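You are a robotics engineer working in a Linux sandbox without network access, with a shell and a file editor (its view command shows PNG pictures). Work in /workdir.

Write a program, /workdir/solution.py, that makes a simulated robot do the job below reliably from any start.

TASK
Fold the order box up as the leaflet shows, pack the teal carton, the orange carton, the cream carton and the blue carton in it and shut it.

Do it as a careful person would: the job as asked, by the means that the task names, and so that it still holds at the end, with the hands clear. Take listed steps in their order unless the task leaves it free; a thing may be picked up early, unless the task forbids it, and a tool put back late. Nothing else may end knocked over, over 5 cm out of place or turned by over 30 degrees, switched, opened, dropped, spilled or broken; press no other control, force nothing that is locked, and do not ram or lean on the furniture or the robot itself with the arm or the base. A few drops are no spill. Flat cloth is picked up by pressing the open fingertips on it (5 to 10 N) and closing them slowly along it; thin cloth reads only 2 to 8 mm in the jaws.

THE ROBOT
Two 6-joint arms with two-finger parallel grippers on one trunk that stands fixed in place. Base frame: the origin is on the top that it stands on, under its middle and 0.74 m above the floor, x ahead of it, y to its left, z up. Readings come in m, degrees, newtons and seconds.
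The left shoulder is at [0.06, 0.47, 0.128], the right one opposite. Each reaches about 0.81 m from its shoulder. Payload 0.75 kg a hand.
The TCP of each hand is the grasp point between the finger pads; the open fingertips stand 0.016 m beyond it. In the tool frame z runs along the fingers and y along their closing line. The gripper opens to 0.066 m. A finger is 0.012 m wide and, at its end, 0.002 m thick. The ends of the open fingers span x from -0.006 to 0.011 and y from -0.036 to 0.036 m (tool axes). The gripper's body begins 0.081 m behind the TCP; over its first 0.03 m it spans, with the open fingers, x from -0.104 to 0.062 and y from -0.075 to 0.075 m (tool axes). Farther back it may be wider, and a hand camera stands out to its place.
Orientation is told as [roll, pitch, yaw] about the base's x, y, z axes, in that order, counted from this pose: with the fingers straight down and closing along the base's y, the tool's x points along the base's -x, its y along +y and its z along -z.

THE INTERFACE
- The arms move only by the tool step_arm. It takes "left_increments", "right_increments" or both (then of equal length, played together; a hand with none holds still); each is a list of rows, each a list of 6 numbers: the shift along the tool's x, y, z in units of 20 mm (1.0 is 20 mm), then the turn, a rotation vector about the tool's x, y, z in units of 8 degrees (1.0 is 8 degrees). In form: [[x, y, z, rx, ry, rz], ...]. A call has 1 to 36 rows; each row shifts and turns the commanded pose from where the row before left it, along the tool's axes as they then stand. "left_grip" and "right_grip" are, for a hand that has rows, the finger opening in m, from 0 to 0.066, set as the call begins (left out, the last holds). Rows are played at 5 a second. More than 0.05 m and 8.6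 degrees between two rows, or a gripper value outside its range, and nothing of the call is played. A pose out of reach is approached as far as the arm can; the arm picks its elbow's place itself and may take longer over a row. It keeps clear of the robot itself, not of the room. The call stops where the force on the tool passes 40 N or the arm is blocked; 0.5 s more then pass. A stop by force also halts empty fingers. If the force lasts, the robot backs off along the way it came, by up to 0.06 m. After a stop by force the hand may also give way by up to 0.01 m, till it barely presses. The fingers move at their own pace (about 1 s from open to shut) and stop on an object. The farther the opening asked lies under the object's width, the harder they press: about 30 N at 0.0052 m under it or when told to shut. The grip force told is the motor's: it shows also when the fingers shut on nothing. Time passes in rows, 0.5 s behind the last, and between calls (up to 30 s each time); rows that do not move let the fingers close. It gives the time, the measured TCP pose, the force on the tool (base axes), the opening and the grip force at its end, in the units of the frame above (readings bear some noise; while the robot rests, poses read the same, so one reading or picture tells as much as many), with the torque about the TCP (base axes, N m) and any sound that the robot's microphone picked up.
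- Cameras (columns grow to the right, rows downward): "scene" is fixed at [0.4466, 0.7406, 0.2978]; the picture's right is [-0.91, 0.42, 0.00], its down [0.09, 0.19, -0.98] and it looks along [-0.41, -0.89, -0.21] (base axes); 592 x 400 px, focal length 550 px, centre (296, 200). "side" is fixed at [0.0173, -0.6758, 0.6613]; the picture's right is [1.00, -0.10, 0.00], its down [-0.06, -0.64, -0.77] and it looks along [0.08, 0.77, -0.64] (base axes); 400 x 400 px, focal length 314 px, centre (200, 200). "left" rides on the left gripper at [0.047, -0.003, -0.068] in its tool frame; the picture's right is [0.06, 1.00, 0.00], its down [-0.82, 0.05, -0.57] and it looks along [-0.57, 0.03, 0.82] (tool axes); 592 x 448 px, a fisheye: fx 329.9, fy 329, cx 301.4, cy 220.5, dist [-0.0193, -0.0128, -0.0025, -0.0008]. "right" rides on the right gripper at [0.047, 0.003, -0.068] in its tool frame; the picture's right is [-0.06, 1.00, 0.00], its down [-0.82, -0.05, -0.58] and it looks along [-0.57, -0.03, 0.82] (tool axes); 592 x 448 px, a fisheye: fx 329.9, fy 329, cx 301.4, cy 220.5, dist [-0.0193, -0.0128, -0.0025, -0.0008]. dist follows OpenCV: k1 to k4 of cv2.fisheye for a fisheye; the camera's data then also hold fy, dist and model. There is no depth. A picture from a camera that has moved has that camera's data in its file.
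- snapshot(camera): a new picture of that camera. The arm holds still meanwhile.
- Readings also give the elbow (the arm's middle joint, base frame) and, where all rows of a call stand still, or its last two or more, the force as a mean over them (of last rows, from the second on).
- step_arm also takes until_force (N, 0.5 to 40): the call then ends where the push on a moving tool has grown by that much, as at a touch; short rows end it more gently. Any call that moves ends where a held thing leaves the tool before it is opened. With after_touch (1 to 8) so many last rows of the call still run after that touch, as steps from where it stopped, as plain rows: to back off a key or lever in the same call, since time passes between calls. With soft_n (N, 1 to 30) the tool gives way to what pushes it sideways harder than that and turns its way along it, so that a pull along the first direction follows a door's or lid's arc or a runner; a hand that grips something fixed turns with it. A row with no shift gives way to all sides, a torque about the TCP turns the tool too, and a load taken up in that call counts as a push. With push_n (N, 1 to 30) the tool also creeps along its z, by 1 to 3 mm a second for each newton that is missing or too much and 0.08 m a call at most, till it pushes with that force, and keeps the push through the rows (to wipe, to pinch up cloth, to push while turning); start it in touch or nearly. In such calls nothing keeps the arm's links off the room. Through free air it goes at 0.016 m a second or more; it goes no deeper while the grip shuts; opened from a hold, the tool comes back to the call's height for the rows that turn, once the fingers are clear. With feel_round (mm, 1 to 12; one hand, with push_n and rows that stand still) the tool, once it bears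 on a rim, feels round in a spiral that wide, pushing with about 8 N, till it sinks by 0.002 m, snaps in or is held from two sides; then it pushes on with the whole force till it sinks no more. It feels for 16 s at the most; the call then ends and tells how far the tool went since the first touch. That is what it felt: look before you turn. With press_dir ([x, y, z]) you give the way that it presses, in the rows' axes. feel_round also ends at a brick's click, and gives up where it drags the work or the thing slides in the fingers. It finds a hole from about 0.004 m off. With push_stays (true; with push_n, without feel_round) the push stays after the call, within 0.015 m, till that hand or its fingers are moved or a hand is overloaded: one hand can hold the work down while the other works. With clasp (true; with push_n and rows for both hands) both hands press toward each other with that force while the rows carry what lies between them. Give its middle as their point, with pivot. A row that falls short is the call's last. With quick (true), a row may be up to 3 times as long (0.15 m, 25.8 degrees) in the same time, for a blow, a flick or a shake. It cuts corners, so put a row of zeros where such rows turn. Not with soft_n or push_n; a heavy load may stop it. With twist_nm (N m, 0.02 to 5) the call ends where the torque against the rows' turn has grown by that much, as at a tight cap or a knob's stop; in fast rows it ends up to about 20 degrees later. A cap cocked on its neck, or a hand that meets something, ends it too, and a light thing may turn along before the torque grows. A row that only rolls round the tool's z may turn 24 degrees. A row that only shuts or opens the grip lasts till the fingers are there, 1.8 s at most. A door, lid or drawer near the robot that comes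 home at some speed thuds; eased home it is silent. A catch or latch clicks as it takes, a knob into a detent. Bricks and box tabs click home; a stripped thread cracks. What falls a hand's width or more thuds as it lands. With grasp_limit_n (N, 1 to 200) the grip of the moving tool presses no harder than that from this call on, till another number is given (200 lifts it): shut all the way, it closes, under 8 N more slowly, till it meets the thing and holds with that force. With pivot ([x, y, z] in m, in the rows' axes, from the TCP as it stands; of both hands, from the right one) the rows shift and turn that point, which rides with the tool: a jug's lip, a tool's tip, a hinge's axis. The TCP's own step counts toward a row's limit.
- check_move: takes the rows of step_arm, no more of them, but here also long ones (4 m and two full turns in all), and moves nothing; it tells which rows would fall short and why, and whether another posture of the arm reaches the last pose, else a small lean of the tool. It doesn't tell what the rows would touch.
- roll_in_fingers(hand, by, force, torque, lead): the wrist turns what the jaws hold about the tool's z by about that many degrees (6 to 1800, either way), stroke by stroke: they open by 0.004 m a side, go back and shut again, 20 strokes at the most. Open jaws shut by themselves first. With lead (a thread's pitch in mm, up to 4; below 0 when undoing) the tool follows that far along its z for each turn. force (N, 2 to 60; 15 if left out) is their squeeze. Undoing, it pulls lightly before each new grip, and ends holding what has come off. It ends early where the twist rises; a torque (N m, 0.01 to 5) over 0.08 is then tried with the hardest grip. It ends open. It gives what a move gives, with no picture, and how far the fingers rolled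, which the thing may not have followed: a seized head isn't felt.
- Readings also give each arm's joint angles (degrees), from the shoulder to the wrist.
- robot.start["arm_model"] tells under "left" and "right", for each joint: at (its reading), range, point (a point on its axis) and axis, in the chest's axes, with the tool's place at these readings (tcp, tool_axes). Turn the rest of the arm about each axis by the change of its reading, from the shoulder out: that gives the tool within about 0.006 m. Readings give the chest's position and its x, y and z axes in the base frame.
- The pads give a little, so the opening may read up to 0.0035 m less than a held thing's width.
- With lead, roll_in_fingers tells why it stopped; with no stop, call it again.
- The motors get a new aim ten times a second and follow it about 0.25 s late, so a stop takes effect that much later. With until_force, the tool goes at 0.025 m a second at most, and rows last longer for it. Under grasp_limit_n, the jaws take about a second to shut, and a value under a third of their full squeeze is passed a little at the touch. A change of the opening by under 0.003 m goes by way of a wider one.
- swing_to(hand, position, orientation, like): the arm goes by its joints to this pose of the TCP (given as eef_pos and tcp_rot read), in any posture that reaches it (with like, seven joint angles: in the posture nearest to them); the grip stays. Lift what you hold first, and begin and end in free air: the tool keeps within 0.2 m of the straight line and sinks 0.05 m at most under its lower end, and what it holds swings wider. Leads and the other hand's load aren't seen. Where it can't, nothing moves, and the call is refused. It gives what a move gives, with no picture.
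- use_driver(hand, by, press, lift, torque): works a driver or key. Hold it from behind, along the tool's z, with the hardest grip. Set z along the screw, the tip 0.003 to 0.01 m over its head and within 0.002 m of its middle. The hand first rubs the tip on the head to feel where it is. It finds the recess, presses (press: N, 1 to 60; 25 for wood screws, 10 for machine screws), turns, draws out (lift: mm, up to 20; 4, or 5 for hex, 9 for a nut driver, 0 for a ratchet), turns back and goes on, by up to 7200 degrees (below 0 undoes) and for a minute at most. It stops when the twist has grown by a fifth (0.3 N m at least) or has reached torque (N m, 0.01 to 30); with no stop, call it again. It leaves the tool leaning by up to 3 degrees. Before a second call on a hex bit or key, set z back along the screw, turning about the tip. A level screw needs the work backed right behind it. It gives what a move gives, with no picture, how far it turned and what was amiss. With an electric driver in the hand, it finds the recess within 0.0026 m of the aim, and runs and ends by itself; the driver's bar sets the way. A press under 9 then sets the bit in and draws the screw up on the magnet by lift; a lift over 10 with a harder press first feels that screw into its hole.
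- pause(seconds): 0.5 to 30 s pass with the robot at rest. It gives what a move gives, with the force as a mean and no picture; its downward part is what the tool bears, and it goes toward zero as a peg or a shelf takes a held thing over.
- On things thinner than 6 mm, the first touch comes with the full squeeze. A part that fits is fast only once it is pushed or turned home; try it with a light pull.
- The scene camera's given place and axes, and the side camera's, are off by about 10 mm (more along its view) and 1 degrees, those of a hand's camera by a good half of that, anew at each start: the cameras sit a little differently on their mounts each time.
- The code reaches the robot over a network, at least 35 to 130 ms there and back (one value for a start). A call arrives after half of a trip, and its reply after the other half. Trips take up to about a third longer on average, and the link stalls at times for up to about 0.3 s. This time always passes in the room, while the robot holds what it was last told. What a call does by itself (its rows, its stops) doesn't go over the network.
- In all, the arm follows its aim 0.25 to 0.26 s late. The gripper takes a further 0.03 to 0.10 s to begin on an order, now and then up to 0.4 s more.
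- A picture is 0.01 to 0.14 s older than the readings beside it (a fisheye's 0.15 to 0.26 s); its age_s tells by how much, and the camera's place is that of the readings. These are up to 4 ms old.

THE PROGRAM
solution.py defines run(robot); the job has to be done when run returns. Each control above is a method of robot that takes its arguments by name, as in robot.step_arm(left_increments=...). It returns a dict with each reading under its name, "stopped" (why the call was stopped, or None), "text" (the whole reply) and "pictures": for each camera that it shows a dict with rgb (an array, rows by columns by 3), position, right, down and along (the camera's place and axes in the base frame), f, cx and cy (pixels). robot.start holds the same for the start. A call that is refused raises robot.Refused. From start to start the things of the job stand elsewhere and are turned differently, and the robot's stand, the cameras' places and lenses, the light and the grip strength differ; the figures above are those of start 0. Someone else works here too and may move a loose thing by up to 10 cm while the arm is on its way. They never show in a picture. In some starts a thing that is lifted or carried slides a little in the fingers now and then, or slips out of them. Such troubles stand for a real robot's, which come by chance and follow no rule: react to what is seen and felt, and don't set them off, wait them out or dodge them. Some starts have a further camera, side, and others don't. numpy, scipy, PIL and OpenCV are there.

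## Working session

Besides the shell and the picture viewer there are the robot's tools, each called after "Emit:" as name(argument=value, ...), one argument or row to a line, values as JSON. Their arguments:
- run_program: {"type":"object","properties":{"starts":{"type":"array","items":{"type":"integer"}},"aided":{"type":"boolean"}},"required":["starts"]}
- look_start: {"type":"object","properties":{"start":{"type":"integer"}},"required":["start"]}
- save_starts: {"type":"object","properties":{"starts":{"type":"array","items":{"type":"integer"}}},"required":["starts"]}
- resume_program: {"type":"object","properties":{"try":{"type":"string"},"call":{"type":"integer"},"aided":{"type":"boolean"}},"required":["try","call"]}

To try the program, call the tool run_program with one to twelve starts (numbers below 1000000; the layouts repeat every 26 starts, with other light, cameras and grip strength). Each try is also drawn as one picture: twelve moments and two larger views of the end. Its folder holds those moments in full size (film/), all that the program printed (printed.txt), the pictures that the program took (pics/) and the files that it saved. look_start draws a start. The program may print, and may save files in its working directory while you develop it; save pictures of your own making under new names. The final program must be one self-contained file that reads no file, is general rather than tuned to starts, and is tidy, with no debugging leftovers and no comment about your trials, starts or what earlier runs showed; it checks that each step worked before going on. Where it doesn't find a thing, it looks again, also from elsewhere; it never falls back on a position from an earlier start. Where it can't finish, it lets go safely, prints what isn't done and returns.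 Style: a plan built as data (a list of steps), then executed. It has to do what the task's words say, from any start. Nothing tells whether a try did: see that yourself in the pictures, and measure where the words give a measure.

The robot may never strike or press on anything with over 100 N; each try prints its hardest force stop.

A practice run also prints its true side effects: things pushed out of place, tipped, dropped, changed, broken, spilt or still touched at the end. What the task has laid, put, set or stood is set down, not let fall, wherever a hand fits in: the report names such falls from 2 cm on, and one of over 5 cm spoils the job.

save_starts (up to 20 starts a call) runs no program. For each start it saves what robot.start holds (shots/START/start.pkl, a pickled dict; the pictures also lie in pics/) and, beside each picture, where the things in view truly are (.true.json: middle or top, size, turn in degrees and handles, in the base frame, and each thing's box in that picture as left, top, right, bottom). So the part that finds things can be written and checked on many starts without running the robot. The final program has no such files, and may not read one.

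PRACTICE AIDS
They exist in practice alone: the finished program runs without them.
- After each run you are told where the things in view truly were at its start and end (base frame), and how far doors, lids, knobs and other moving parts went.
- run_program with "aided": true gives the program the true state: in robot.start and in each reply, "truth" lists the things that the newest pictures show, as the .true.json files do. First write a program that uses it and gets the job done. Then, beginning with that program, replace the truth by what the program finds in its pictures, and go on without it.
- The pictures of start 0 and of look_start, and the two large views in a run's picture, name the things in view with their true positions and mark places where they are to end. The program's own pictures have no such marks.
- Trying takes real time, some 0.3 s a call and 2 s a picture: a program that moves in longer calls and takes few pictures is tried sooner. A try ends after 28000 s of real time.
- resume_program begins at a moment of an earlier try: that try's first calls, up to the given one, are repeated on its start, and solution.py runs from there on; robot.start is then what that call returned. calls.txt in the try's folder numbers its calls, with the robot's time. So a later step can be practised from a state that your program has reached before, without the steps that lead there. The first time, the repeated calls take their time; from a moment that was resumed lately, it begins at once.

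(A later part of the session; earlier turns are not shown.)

```bash
cd /workdir; ls; wc -l dev/*.py; cat dev/devlib.py
```

```text
dev
old
pics
runs
shots
solution.py
start0
tmp
    13 dev/cam0.py
    47 dev/coll.py
    11 dev/cover.py
   142 dev/devlib.py
    52 dev/fake.py
    17 dev/hand.py
    25 dev/kin.py
    28 dev/layouts.py
    55 dev/lib0.py
    13 dev/mont.py
   115 dev/p1_base.py
   269 dev/p2_arm.py
   110 dev/p3_box.py
   226 dev/p4_vision.py
   179 dev/p4b_edges.py
   256 dev/p5_room.py
   298 dev/p6_ways.py
   118 dev/p7_hands.py
   154 dev/p8_eyes.py
   465 dev/p9_job.py
    50 dev/p9_plan.py
    10 dev/plot.py
    17 dev/probe_fit.py
    21 dev/probe_fit2.py
    96 dev/search.py
     7 dev/smap.py
     9 dev/st.py
    36 dev/station.py
    27 dev/survey0.py
    18 dev/tops.py
    40 dev/vlib.py
    75 dev/x_fold.py
  2999 total
import glob,pickle,time,sys,os
for _f in sorted(glob.glob('/workdir/dev/p[0-9]*_*.py')): exec(compile(open(_f).read(),_f,'exec'))
np.set_printoptions(precision=2,suppress=True,linewidth=200)
class Spy:
    """wraps robot: counts calls, keeps truth"""
    def __init__(s,robot,n=0):
        s.robot=robot;s.start=robot.start;s.Refused=robot.Refused;s.n=n;s.truth={};s.take(robot.start);s.last=robot.start
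    def take(s,r):
        s.fresh=set()
        for t in r.get('truth') or []: n=t['name'].replace('order box ','');s.truth[n]=t;s.fresh.add(n)
    def __getattr__(s,name):
        def f(**k):
            r=getattr(s.robot,name)(**k);s.n+=1
            if name!='check_move': s.take(r)
            if name not in('snapshot','check_move'): s.last=r
            x=[l for l in r['text'].split('\n') if not l.startswith(('left_','right_','t:','chest','left joints','right joints','stops so far','taken'))]
            if x and name!='check_move': print('  !!',s.n,x)
            return r
        return f
    def box(s):
        t=s.truth['order box'];return on_table(t['centre'][0],t['centre'][1],t['yaw'])
    def ang(s):
        t=s.truth.get('order box')
        if not t: return ''
        return f"box {t['centre']} {t['yaw']} t{t['tilt']} "+' '.join(''.join(w[0] for w in n.split())+f"={t['now']:.0f}"+('' if n in s.fresh else '?') for n,t in s.truth.items() if abs(t.get('now',0))>.7)
def report(rig,tag,box=None,arms=None):
    o=[]
    for a in arms or rig.arms.values():
        B=(box or Pose([0,0,0])).inv()
        o.append(f"{a.name[0]} at{np.round((B@a.tip.p)*1e3).astype(int)} e{np.round(B.R@(a.tip.p-a.goal.p)*1e3,1)} F{np.round(B.R@a.force).astype(int)} w{a.width*1e3:.1f} g{a.squeeze:.1f}")
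    print(rig.robot.n,tag,' | '.join(o),rig.robot.ang())
def dump(rig,extra=None):
    pickle.dump(({n:a.__dict__ for n,a in rig.arms.items()},extra,rig.robot.truth),open(f'state{rig.robot.n}.pkl','wb'));print('STATE',rig.robot.n)
def load(robot,run,n):
    d,extra,truth=pickle.load(open(glob.glob(f'/workdir/runs/{run}*/state{n}.pkl')[0],'rb'))
    rig=Rig.__new__(Rig);rig.robot=Spy(robot,n);rig.robot.truth={**truth,**rig.robot.truth};rig.arms={};rig.clicks=0
    for k,v in d.items(): a=Arm.__new__(Arm);a.__dict__.update(v);rig.arms[k]=a
    return rig,extra

def room_for(layout,tray=None,leaf=None):
    if layout=='B': t=Pose([.12,-.23,0],rot_z(-90));leaf=Pose([leaf or .46,0,0],rot_y(30));table=(-.07,1)
    else: t=Pose([.135,.195,0],rot_z(90));leaf=Pose([leaf or -.19,0,0],rot_z(180)@rot_y(30));table=(-1,.30)
    if tray: t=on_table(*tray['centre'][:2],tray['yaw'])
    return Room([(t,np.array([-.087,-.102,0]),np.array([.087,.102,.024])),(leaf,np.array([0,-.4,0]),np.array([.2,.4,.33]))],table)
class Dev(Job):
    pics=True;off=None;step=''
    def views(s,arms,**tag):
        R=s.rig.robot;pic=s.rig.picture;K=[]
        def picture(c): p=pic(c);K.append((p,R.n,dict(R.truth),R.fresh));return p
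        s.rig.picture=picture
        try: V=Job.views(s,arms)
        finally: del s.rig.picture
        for a,(p,n,T,fresh) in zip(arms,K):
            pickle.dump(dict(pic=p,arm=dict(a.__dict__),other=dict(s.other(a).__dict__),box=s.box,angles=dict(s.angles),cartons=dict(s.cartons),truth=T,fresh=fresh,off=s.off,step=s.step,group=K[0][1],**tag),open(f'v{n}.pkl','wb'))
        LOG.append((R.n,'rest',{a.name:dict(q=a.q.copy(),qc=a.q_command.copy(),way=a.way.copy(),e=a.tip.p-a.goal.p) for a in arms if a is not s.holder}))
        return V
    def look(s,arms,loose=(),**tag):
        R=s.rig.robot
        if s.pics: s.views(arms,loose=list(loose),**tag)
        s.box=s.off@R.box()
        for n,t in R.truth.items():
            k={'front wall':'front','wall top':'top','inner wall':'inner','back wall':'back','lid flap':'flap'}.get(n,n.replace('lid ',''))
            if k in PANELS and 'now' in t and n in R.fresh: s.angles[k]=t['now']
    def find_tray(s,views):
        T=s.rig.robot.truth;s.off=s.box@s.rig.robot.box().inv();print('   off',s.off.p*1e3,s.off.yaw)
        for n in CARTONS: s.find_carton(n)
        return s.off@on_table(*T['picking tray']['centre'][:2],T['picking tray']['yaw'])
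    def find_leaflet(s,views,way,flat): return way*(((s.box@box_points({}))[:,0]*way).max()+.02)
    def do(s,step,chart):
        s.step=step.words
        try: Job.do(s,step,chart)
        finally: s.save()
    def find_carton(s,name,arm=None):
        if arm: s.look([arm],carton=name)
        t=s.rig.robot.truth[name+' carton'];s.cartons[name]=s.off@Pose(np.subtract(t['centre'],[0,0,CARTONS[name][2]/2]),rot_z(t['yaw']))
        if arm: print('   carton',name,t['centre'],t['yaw'],t['tilt'],'in box',s.box.inv()@s.cartons[name].p*1e3,round(wrap(s.cartons[name].yaw-s.box.yaw)))
        return s.cartons[name]
    def choose(s,task,box=None):
        def d(x): p=x.poses[1];return f'{x.arm.name[0]} c{x.cost*1e3:.0f} {np.round(p.p*1e3).astype(int)} z{np.round(p.R[:,2],1)} x{np.round(p.R[:,0],1)} q5 {np.degrees(np.abs(x.q[:,4]).min()):.0f}'
        r=Job.choose(s,task,box)
        if box in(None,s.box): print(f'   use room {r[0].room*1e3:.0f}',' || '.join(d(x) for x in r if x))
        return r
    def go(s,plan,charts):
        for step,chart in zip(plan,charts): s.do(step,chart)
    def save(s): dump(s.rig,{k:v for k,v in s.__dict__.items() if k not in('rig','arms','room','holder')}|dict(roomspec=(s.room.blocks,s.room.table)))
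    def say(s,tag): print('##',s.rig.robot.n,f"t={s.rig.robot.last['t']:.0f} cpu={time.process_time():.0f}",tag,s.rig.robot.ang(),flush=True)
def resume(robot,run,n,cls=None):
    rig,extra=load(robot,run,n);j=(cls or Dev).__new__(cls or Dev);j.rig=rig;j.arms=list(rig.arms.values())
    for a in j.arms: a.shoulder=a.chain(np.zeros(6))[2][1];a.load=np.zeros((0,3))
    j.holder=None;j.cartons={}
    if isinstance(extra,dict):
        j.__dict__.update(extra)
        if 'roomspec' in extra: j.room=Room(*extra['roomspec'])
    else: j.box=extra;j.off=extra@rig.robot.box().inv();j.angles=dict.fromkeys(PANELS,0.)
    return j
def cached_charts(j,key,plan):
    import hashlib
    h=hashlib.md5(''.join(open(f).read() for f in sorted(glob.glob('/workdir/dev/p[56]_*.py'))).encode()+repr([(s.task.__name__,s.settings.get('top'),s.settings.get('place'),s.result) for s in plan]).encode()).hexdigest()[:8]
    f=f'/workdir/tmp/charts_{key}_{h}.pkl'
    if os.path.exists(f): return pickle.load(open(f,'rb'))
    c=make_charts(plan,dict.fromkeys(PANELS,0.),j.arms,j.room)
    try: pickle.dump(c,open(f,'wb'))
    except OSError: pass
    return c

LOG=[]
_take=Rig.take
def _logged(rig,reply):
    r=_take(rig,reply)
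    if isinstance(rig.robot,Spy):
        LOG.append((rig.robot.n,{n:dict(q=a.q.copy(),qc=a.q_command.copy(),way=a.way.copy(),F=a.force,M=reply[n+'_moment'],w=a.width,g=a.squeeze,push=a.goal.push,e=a.tip.p-a.goal.p) for n,a in rig.arms.items()}))
        if len(LOG)%10==0: pickle.dump(LOG,open('log.pkl','wb'))
    return r
Rig.take=_logged

def dev_run(robot,cls=None,stop=None):
    j=(cls or Dev)(Spy(robot))
    try:
        j.survey();j.say('survey');j.save()
        for a in j.arms: print('  ',np.degrees(a.errors[:6]),a.errors[6:9]*1e3,np.degrees(a.errors[9:12]),a.errors[24:]*1e3)
        if stop==0: return
        plan=make_plan(j.packer);charts=make_charts(plan,dict(j.angles),j.arms,j.room)
        itinerary(j,plan,charts)
        j.go(plan[:stop],charts)
    except Trouble as e: print('GAVE UP',e)
    finally: pickle.dump(LOG,open('log.pkl','wb'))
    j.clear_hands();j.rig.pause(5);j.look(j.arms);j.say('END')
def itinerary(j,plan,charts):
    box=j.box;o=[]
    for st,c in zip(plan,charts):
        cell=cell_of(box)
        if c.there[cell]>c.total[cell]:
            r=c.route(box);box=r[-1];o.append(f'\n   ->({box.p[0]*100:.0f},{box.p[1]*100:.0f},{box.yaw:.0f})n{len(r)} toll{max(c.toll[cell_of(b)] for b in r):.0f}/{c.toll[cell]:.0f}')
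        o.append(''.join(w[0] for w in st.words.replace('the ','').split())+f':{c.task.room_at(j.arms,box,j.room)*1e3:.0f}')
    print(f'total {charts[0].total[cell_of(j.box)]:.0f}',*o)
def go_on(robot,run,n,first,last=None,cls=None):
    j=resume(robot,run,n,cls);plan=make_plan(j.packer);charts=cached_charts(j,run,plan)
    itinerary(j,plan[first:],charts[first:])
    try: j.go(plan[first:last],charts[first:last])
    except Trouble as e: print('GAVE UP',e)
    finally: pickle.dump(LOG,open('log.pkl','wb'))
    return j
```

```bash
cd /workdir; cat dev/p8_eyes.py dev/fake.py
```

```text
# ---------------------------------------------------------------- the eyes

# Lookouts of the hands: x, y toward the arm's own side, z, heading from straight across, lean and spin.
OVERVIEWS = [(0.2, 0.25, 0.22, 0, 0, 0), (0.27, 0.24, 0.25, -30, 0, 0), (0.19, 0.27, 0.25, 35, 0, 0)]
SIGHTINGS = [(0.22, 0.15, 0.1, 0, 0, 0), (0.24, 0.16, 0.06, 0, 30, 0), (0.23, 0.15, 0.1, 0, 30, 55), (0.19, 0.15, 0.1, 0, 0, -50),
             (0.21, 0.15, 0.1, 0, 30, -70), (0.22, 0.16, 0.12, 0, -10, 40)]


class Eyes(Hands):
    """Finding things and keeping track of them."""

    def views(self, arms):
        """Pictures of hand cameras, taken once the arms have come to rest."""
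        self.rig.pause(0.5)
        for arm in arms:
            if arm is not self.holder:
                arm.learn_trailing()
        return [View(self.rig.picture(arm.name), arm, self.other(arm)) for arm in arms]

    @staticmethod
    def lookout(arm, x, y, z, heading, lean=0, spin=0):
        side = np.sign(arm.shoulder[1])
        return Pose([x, y * side, z], hand_rot((heading - 90) * side, lean, spin * side))

    def survey(self):
        """Finds the flat blank and what stands round it, and learns the arms' errors."""
        for arm in self.arms:
            self.rig.sync(arm)
        for overview in OVERVIEWS:
            self.rig.move({arm: [self.lookout(arm, *overview)] for arm in self.arms}, grip=dict.fromkeys(self.arms, OPEN), pace=0.03)
            views = self.views(self.arms)
            self.box = find_blank(views)
            if self.box and self.learn_errors(views):
                self.find_room(views)
                return
        raise Trouble("the flat order box is not to be seen")

    def learn_errors(self, views):
        """Looks at the blank from many sides; tells whether these sightings agree."""
        sightings, tips = [], {arm: [] for arm in self.arms}

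        def add(views):
            for view in views:
                fit, tip = fit_flat(view, self.box), fingertips_in_camera(view)
                sightings.extend([(view, *fit)] if fit else [])
                tips[view.arm].extend([tip] if tip is not None else [])

        add(views)
        self.box, _ = calibrate(self.arms, sightings, tips, self.box)
        middle = np.clip((self.box @ [0, (0.21 - self.box.p[0]) / self.box.R[0, 1], 0])[1], -0.07, 0.07)
        for sighting in SIGHTINGS:
            try:
                self.rig.move({arm: [self.lookout(arm, *sighting).shifted([0, middle, 0])] for arm in self.arms}, pace=0.03)
                add(self.views(self.arms))
            except Trouble as trouble:
                print('   skipped', trouble)
                for arm in self.arms:
                    self.rig.sync(arm)
        self.box, misses = calibrate(self.arms, sightings, tips, self.box)
        print('   misses', misses, np.array([s[0].share for s in sightings]))
        agreeing = [view.arm for (view, *_), miss in zip(sightings, misses) if miss < 5]
        return all(agreeing.count(arm) >= 5 and tips[arm] for arm in self.arms)

    def find_room(self, views):
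        """Finds the tray with the cartons, the table's edge beyond the blank's front and the leaflet beyond its lid."""
        way, flat = np.sign(self.box.R[0, 1]), list(panel_blocks(self.box, {}).values())
        self.rig.move({arm: [self.lookout(arm, 0.2, 0.23, 0.2, 0), self.lookout(arm, 0.18 + 0.1 * way, 0.23, 0.2, 70 * way)]
                       for arm in self.arms}, pace=0.03)
        ahead = self.views(self.arms)
        for more in itertools.chain([views + ahead], self.overviews()):
            tray = find_thing(TRAY, more, flat)
            if tray:
                break
        else:
            raise Trouble("the tray is not to be seen")
        tray = (tray, np.array([-0.087, -0.102, -CARD]), np.array([0.087, 0.102, 0.021]))
        edge = find_table_edge(views, self.box.p[0], -way, flat + [tray])
        self.room = Room([tray, find_leaflet(ahead, self.box, way)], sorted((edge, way)))
        self.packer = "left" if tray[0].p[1] > 0 else "right"
        self.cartons = {name: pose for name, shape in SHAPES.items() if (pose := find_thing(shape, more, flat))}
        print('   room', tray[0].p * 1e3, tray[0].yaw, edge, list(self.cartons))

    def overviews(self, middle=0.0):
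        """Views from one pair of lookouts after the other."""
        for overview in OVERVIEWS:
            for arm in sorted(self.arms, key=lambda each: -each.tip.p[2]):
                with contextlib.suppress(Trouble):
                    tip = self.lookout(arm, *overview).shifted([0, middle, 0])
                    self.travel(arm, tip, arm.joints_along(tip)[0])
                    self.rig.move({arm: [tip] * 4}, grip={} if len(arm.load) else {arm: OPEN})
            yield self.views(self.arms)

    def fit_box(self, views, loose, reach):
        """Fits the box to views. The loose creases may stand anyhow, and the box up to some distance from where it was."""
        state, floor = box_state(self.box, self.angles), 6 if self.angles["floor"] else 0.2
        spread = np.r_[0.004, 0.004, 1e-5, 1.5, floor, [15 if name in loose else 2 for name in CREASES]]
        free = np.r_[[False] * 5, [name in loose for name in CREASES]]
        low, high = (np.r_[state[:5], [ends.get(name.split()[-1], usual) for name in CREASES]]
                     for ends, usual in (({"ear": -45}, -3), ({"top": 92, "inner": 125}, 100)))

        def draw(random):
            chance, drawn = random.random(len(state)), np.where(free, random.uniform(low, high), state + random.normal(0, 14, len(state)))
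            drawn[(chance > np.where(free, 0.55, 0.1)) | (np.arange(len(state)) < 5)] = np.nan
            if chance[0] < (0.7 if reach > 0.02 else 0.25):
                drawn[:4] = state[:4] + random.uniform(-1, 1, 4) * [1, 1, 0, 300] * reach * random.uniform(0.3, 1)
            return drawn

        cartons = [block for name, pose in self.cartons.items() for block in SHAPES[name].blocks([pose])]
        fit = Fit(BOX, views, state, spread, cartons)
        match = fit.search(fit.settle(), draw, int(8 + 25 * min(len(loose), 4) + 3000 * max(reach - 0.015, 0)))
        return fit, match

    def take_over(self, fit, match):
        x, y, _, yaw, _, *angles = fit.state(match)
        self.box = on_table(x, y, yaw)
        self.angles.update(zip(CREASES, angles))

    def glance(self, arm, loose=()):
        """Looks at the box from where a hand is, for that hand. The holding hand goes on by what it has seen itself."""
        fit, match = self.fit_box(self.views([arm]), loose, 0.012)
        if match.share < 0.9 and match.amount > 10:
            raise Moved("the box does not look as it should")
        self.kept = {} if arm is self.holder else {self.holder: self.kept.get(self.holder, self.box)}
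        self.take_over(fit, match)

    def look(self, arms, loose=(), wanted=None):
        """Looks at the box from where the hands are, and from elsewhere if that leaves doubt or does not show the wanted angles."""
        views, wanted, self.kept = [], wanted or {}, {}
        sums = [np.r_[np.zeros(5), [name in names.split(" + ") for name in CREASES]] for names in wanted]
        for count, more in enumerate(itertools.chain([self.views(arms)], self.overviews(np.clip(self.box.p[1], -0.06, 0.06)))):
            views += more
            fit, match = self.fit_box(views, loose, 0.015)
            if match.share < 1.65:
                fit, match = max((fit, match), self.fit_box(views, loose, 0.05 + 0.06 * count), key=lambda pair: pair[1].score)
            clear = max(fit.doubt(match, np.eye(4)[i]) for i in (0, 1)) < 0.003 and all(fit.doubt(match, each) < 4 for each in sums)
            shown = all(fit.state(match) @ each >= least for each, least in zip(sums, wanted.values()))
            print('   look', count, np.array(match[:3]), clear, shown)
            if (match.share > 1.55 and clear and (shown or count)) or (count and match.share > 1.55 - 0.2 * count and clear):
                return self.take_over(fit, match)
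        raise Trouble("the box is not to be made out")

    def find_carton(self, name, arm=None):
        """Looks for a carton from where a hand is, and from elsewhere."""
        expected, views = self.cartons.pop(name, None), []
        others = [*panel_blocks(self.box, self.angles).values()]
        for more in itertools.chain([self.views([arm])] if arm else [], self.overviews()):
            views += more
            pose = find_thing(SHAPES[name], views, others, expected)
            if pose:
                self.cartons[name] = pose
                return pose
        raise Trouble(f"the {name} carton is not to be seen")
import sys; sys.path.insert(0,'/workdir/dev')
import devlib; from devlib import *
devlib.report=lambda *a,**k:None
class FakeRobot:
    class Refused(Exception): pass
    def __init__(s,n): s.start=pickle.load(open(f'/workdir/shots/{n}/start.pkl','rb'));s.n=0;s.t=0;s.truth={}
    def ang(s): return ''
class FakeRig(Rig):
    def take(s,r): pass
    def pause(s,seconds): s.robot.t+=seconds+.5
    def sync(s,a): pass
    def settle(s,a,q): a.q=q.copy()
    def play(s,plans,grip,options):
        n=len(next(iter(plans.values())));s.robot.t+=n*.2+.6;s.robot.n+=1;j=s.job
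        for a in grip: a.width=.039 if options.get('grasp_limit_n')==18 else .009 if j.step.startswith('roll') and j.holder and .012<a.width<.014 else max(grip[a],0)
        worst={}
        for i in range(n):
            for a,p in plans.items():
                aim=a.chain(p[i][3])[0];d,t=a.command.gap(aim)
                if d>.05 or t>8.6: print('  ?? row too long',d,t)
                if np.abs(p[i][1]-a.q_goal).max()>.35: print('  ?? joint jump',np.degrees(p[i][1]-a.q_goal))
                a.goal,a.q_goal,a.way,a.q_command=p[i];a.q=a.q_goal;a.command=aim;a.squeeze=2 if j.step.startswith('roll') and a.width>.02 else 8
            if i%2 and i<n-1: continue
            P=[j.points_of(a) for a in j.arms]
            g={'hands':gap_between(*P),'room':min(j.room.gaps(p).min() for p in P)}
            g={'hands':g['hands'],**{f'{a.name}{j.room.gaps(p).argmin()}@{np.round(p[j.room.gaps(p).argmin()],2)}':j.room.gaps(p).min() for a,p in zip(j.arms,P)}}
            for k,v in g.items(): worst[k]=min(worst.get(k,1),v)
        bad={k:round(v*1e3) for k,v in worst.items() if v<.007}
        if bad: print('  ?? gaps',s.robot.n,bad)
    def swing(s,a,tip,q):
        q=a.joints_for(tip,q,a.way);s.robot.t+=1.2+np.abs(q-a.q).max()*.6;s.robot.n+=1
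        a.goal,a.q_goal,a.q=tip,q,q;a.command=a.chain(q)[0]
class Dry(Dev):
    def __init__(s,n,layout=None):
        s.n=n;r=FakeRobot(n);s.rig=FakeRig(r);s.rig.job=s;s.arms=list(s.rig.arms.values());s.angles=dict.fromkeys(PANELS,0.);s.holder=None;s.cartons={}
        from layouts import truth
        b=truth(n)['order box'];s.box=on_table(*b['centre'][:2],b['yaw']);way=np.sign(s.box.R[0,1]);s.room=room_for('A' if b['yaw']>0 else 'B',truth(n).get('picking tray'),s.find_leaflet(None,way,None))
        for a in s.arms: t=parking_place(a);s.rig.swing(a,t,a.joints_along(t)[0])
    def look(s,arms,loose=()): s.rig.pause(.5)
    def save(s): pass
    def find_carton(s,name,arm=None):
        from layouts import truth
        t=truth(s.n)[name+' carton'];return s.cartons.setdefault(name,Pose([*t['centre'][:2],.004],rot_z(t['yaw'])))
    def prise_up(s,name,work,hold,**k):
        s.hold_down(hold,20);s.go_over(work);devlib.print=lambda *a:None;s.prise(work,**k);del devlib.print;s.angles[name]=10
    def say(s,tag): print('##',s.rig.robot.n,tag,f't={s.rig.robot.t:.0f} cpu={time.process_time():.0f}')

if __name__=='__main__':
    j=Dry(int(sys.argv[1]));plan=make_plan("left" if j.box.yaw>0 else "right");charts=cached_charts(j,'dry'+sys.argv[1],plan);print(sys.argv[1],'charts',time.process_time())
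    itinerary(j,plan,charts)
    if len(sys.argv)>2: j.go(plan,charts);j.clear_hands()
    import resource;print('rss',resource.getrusage(0).ru_maxrss>>10)
```

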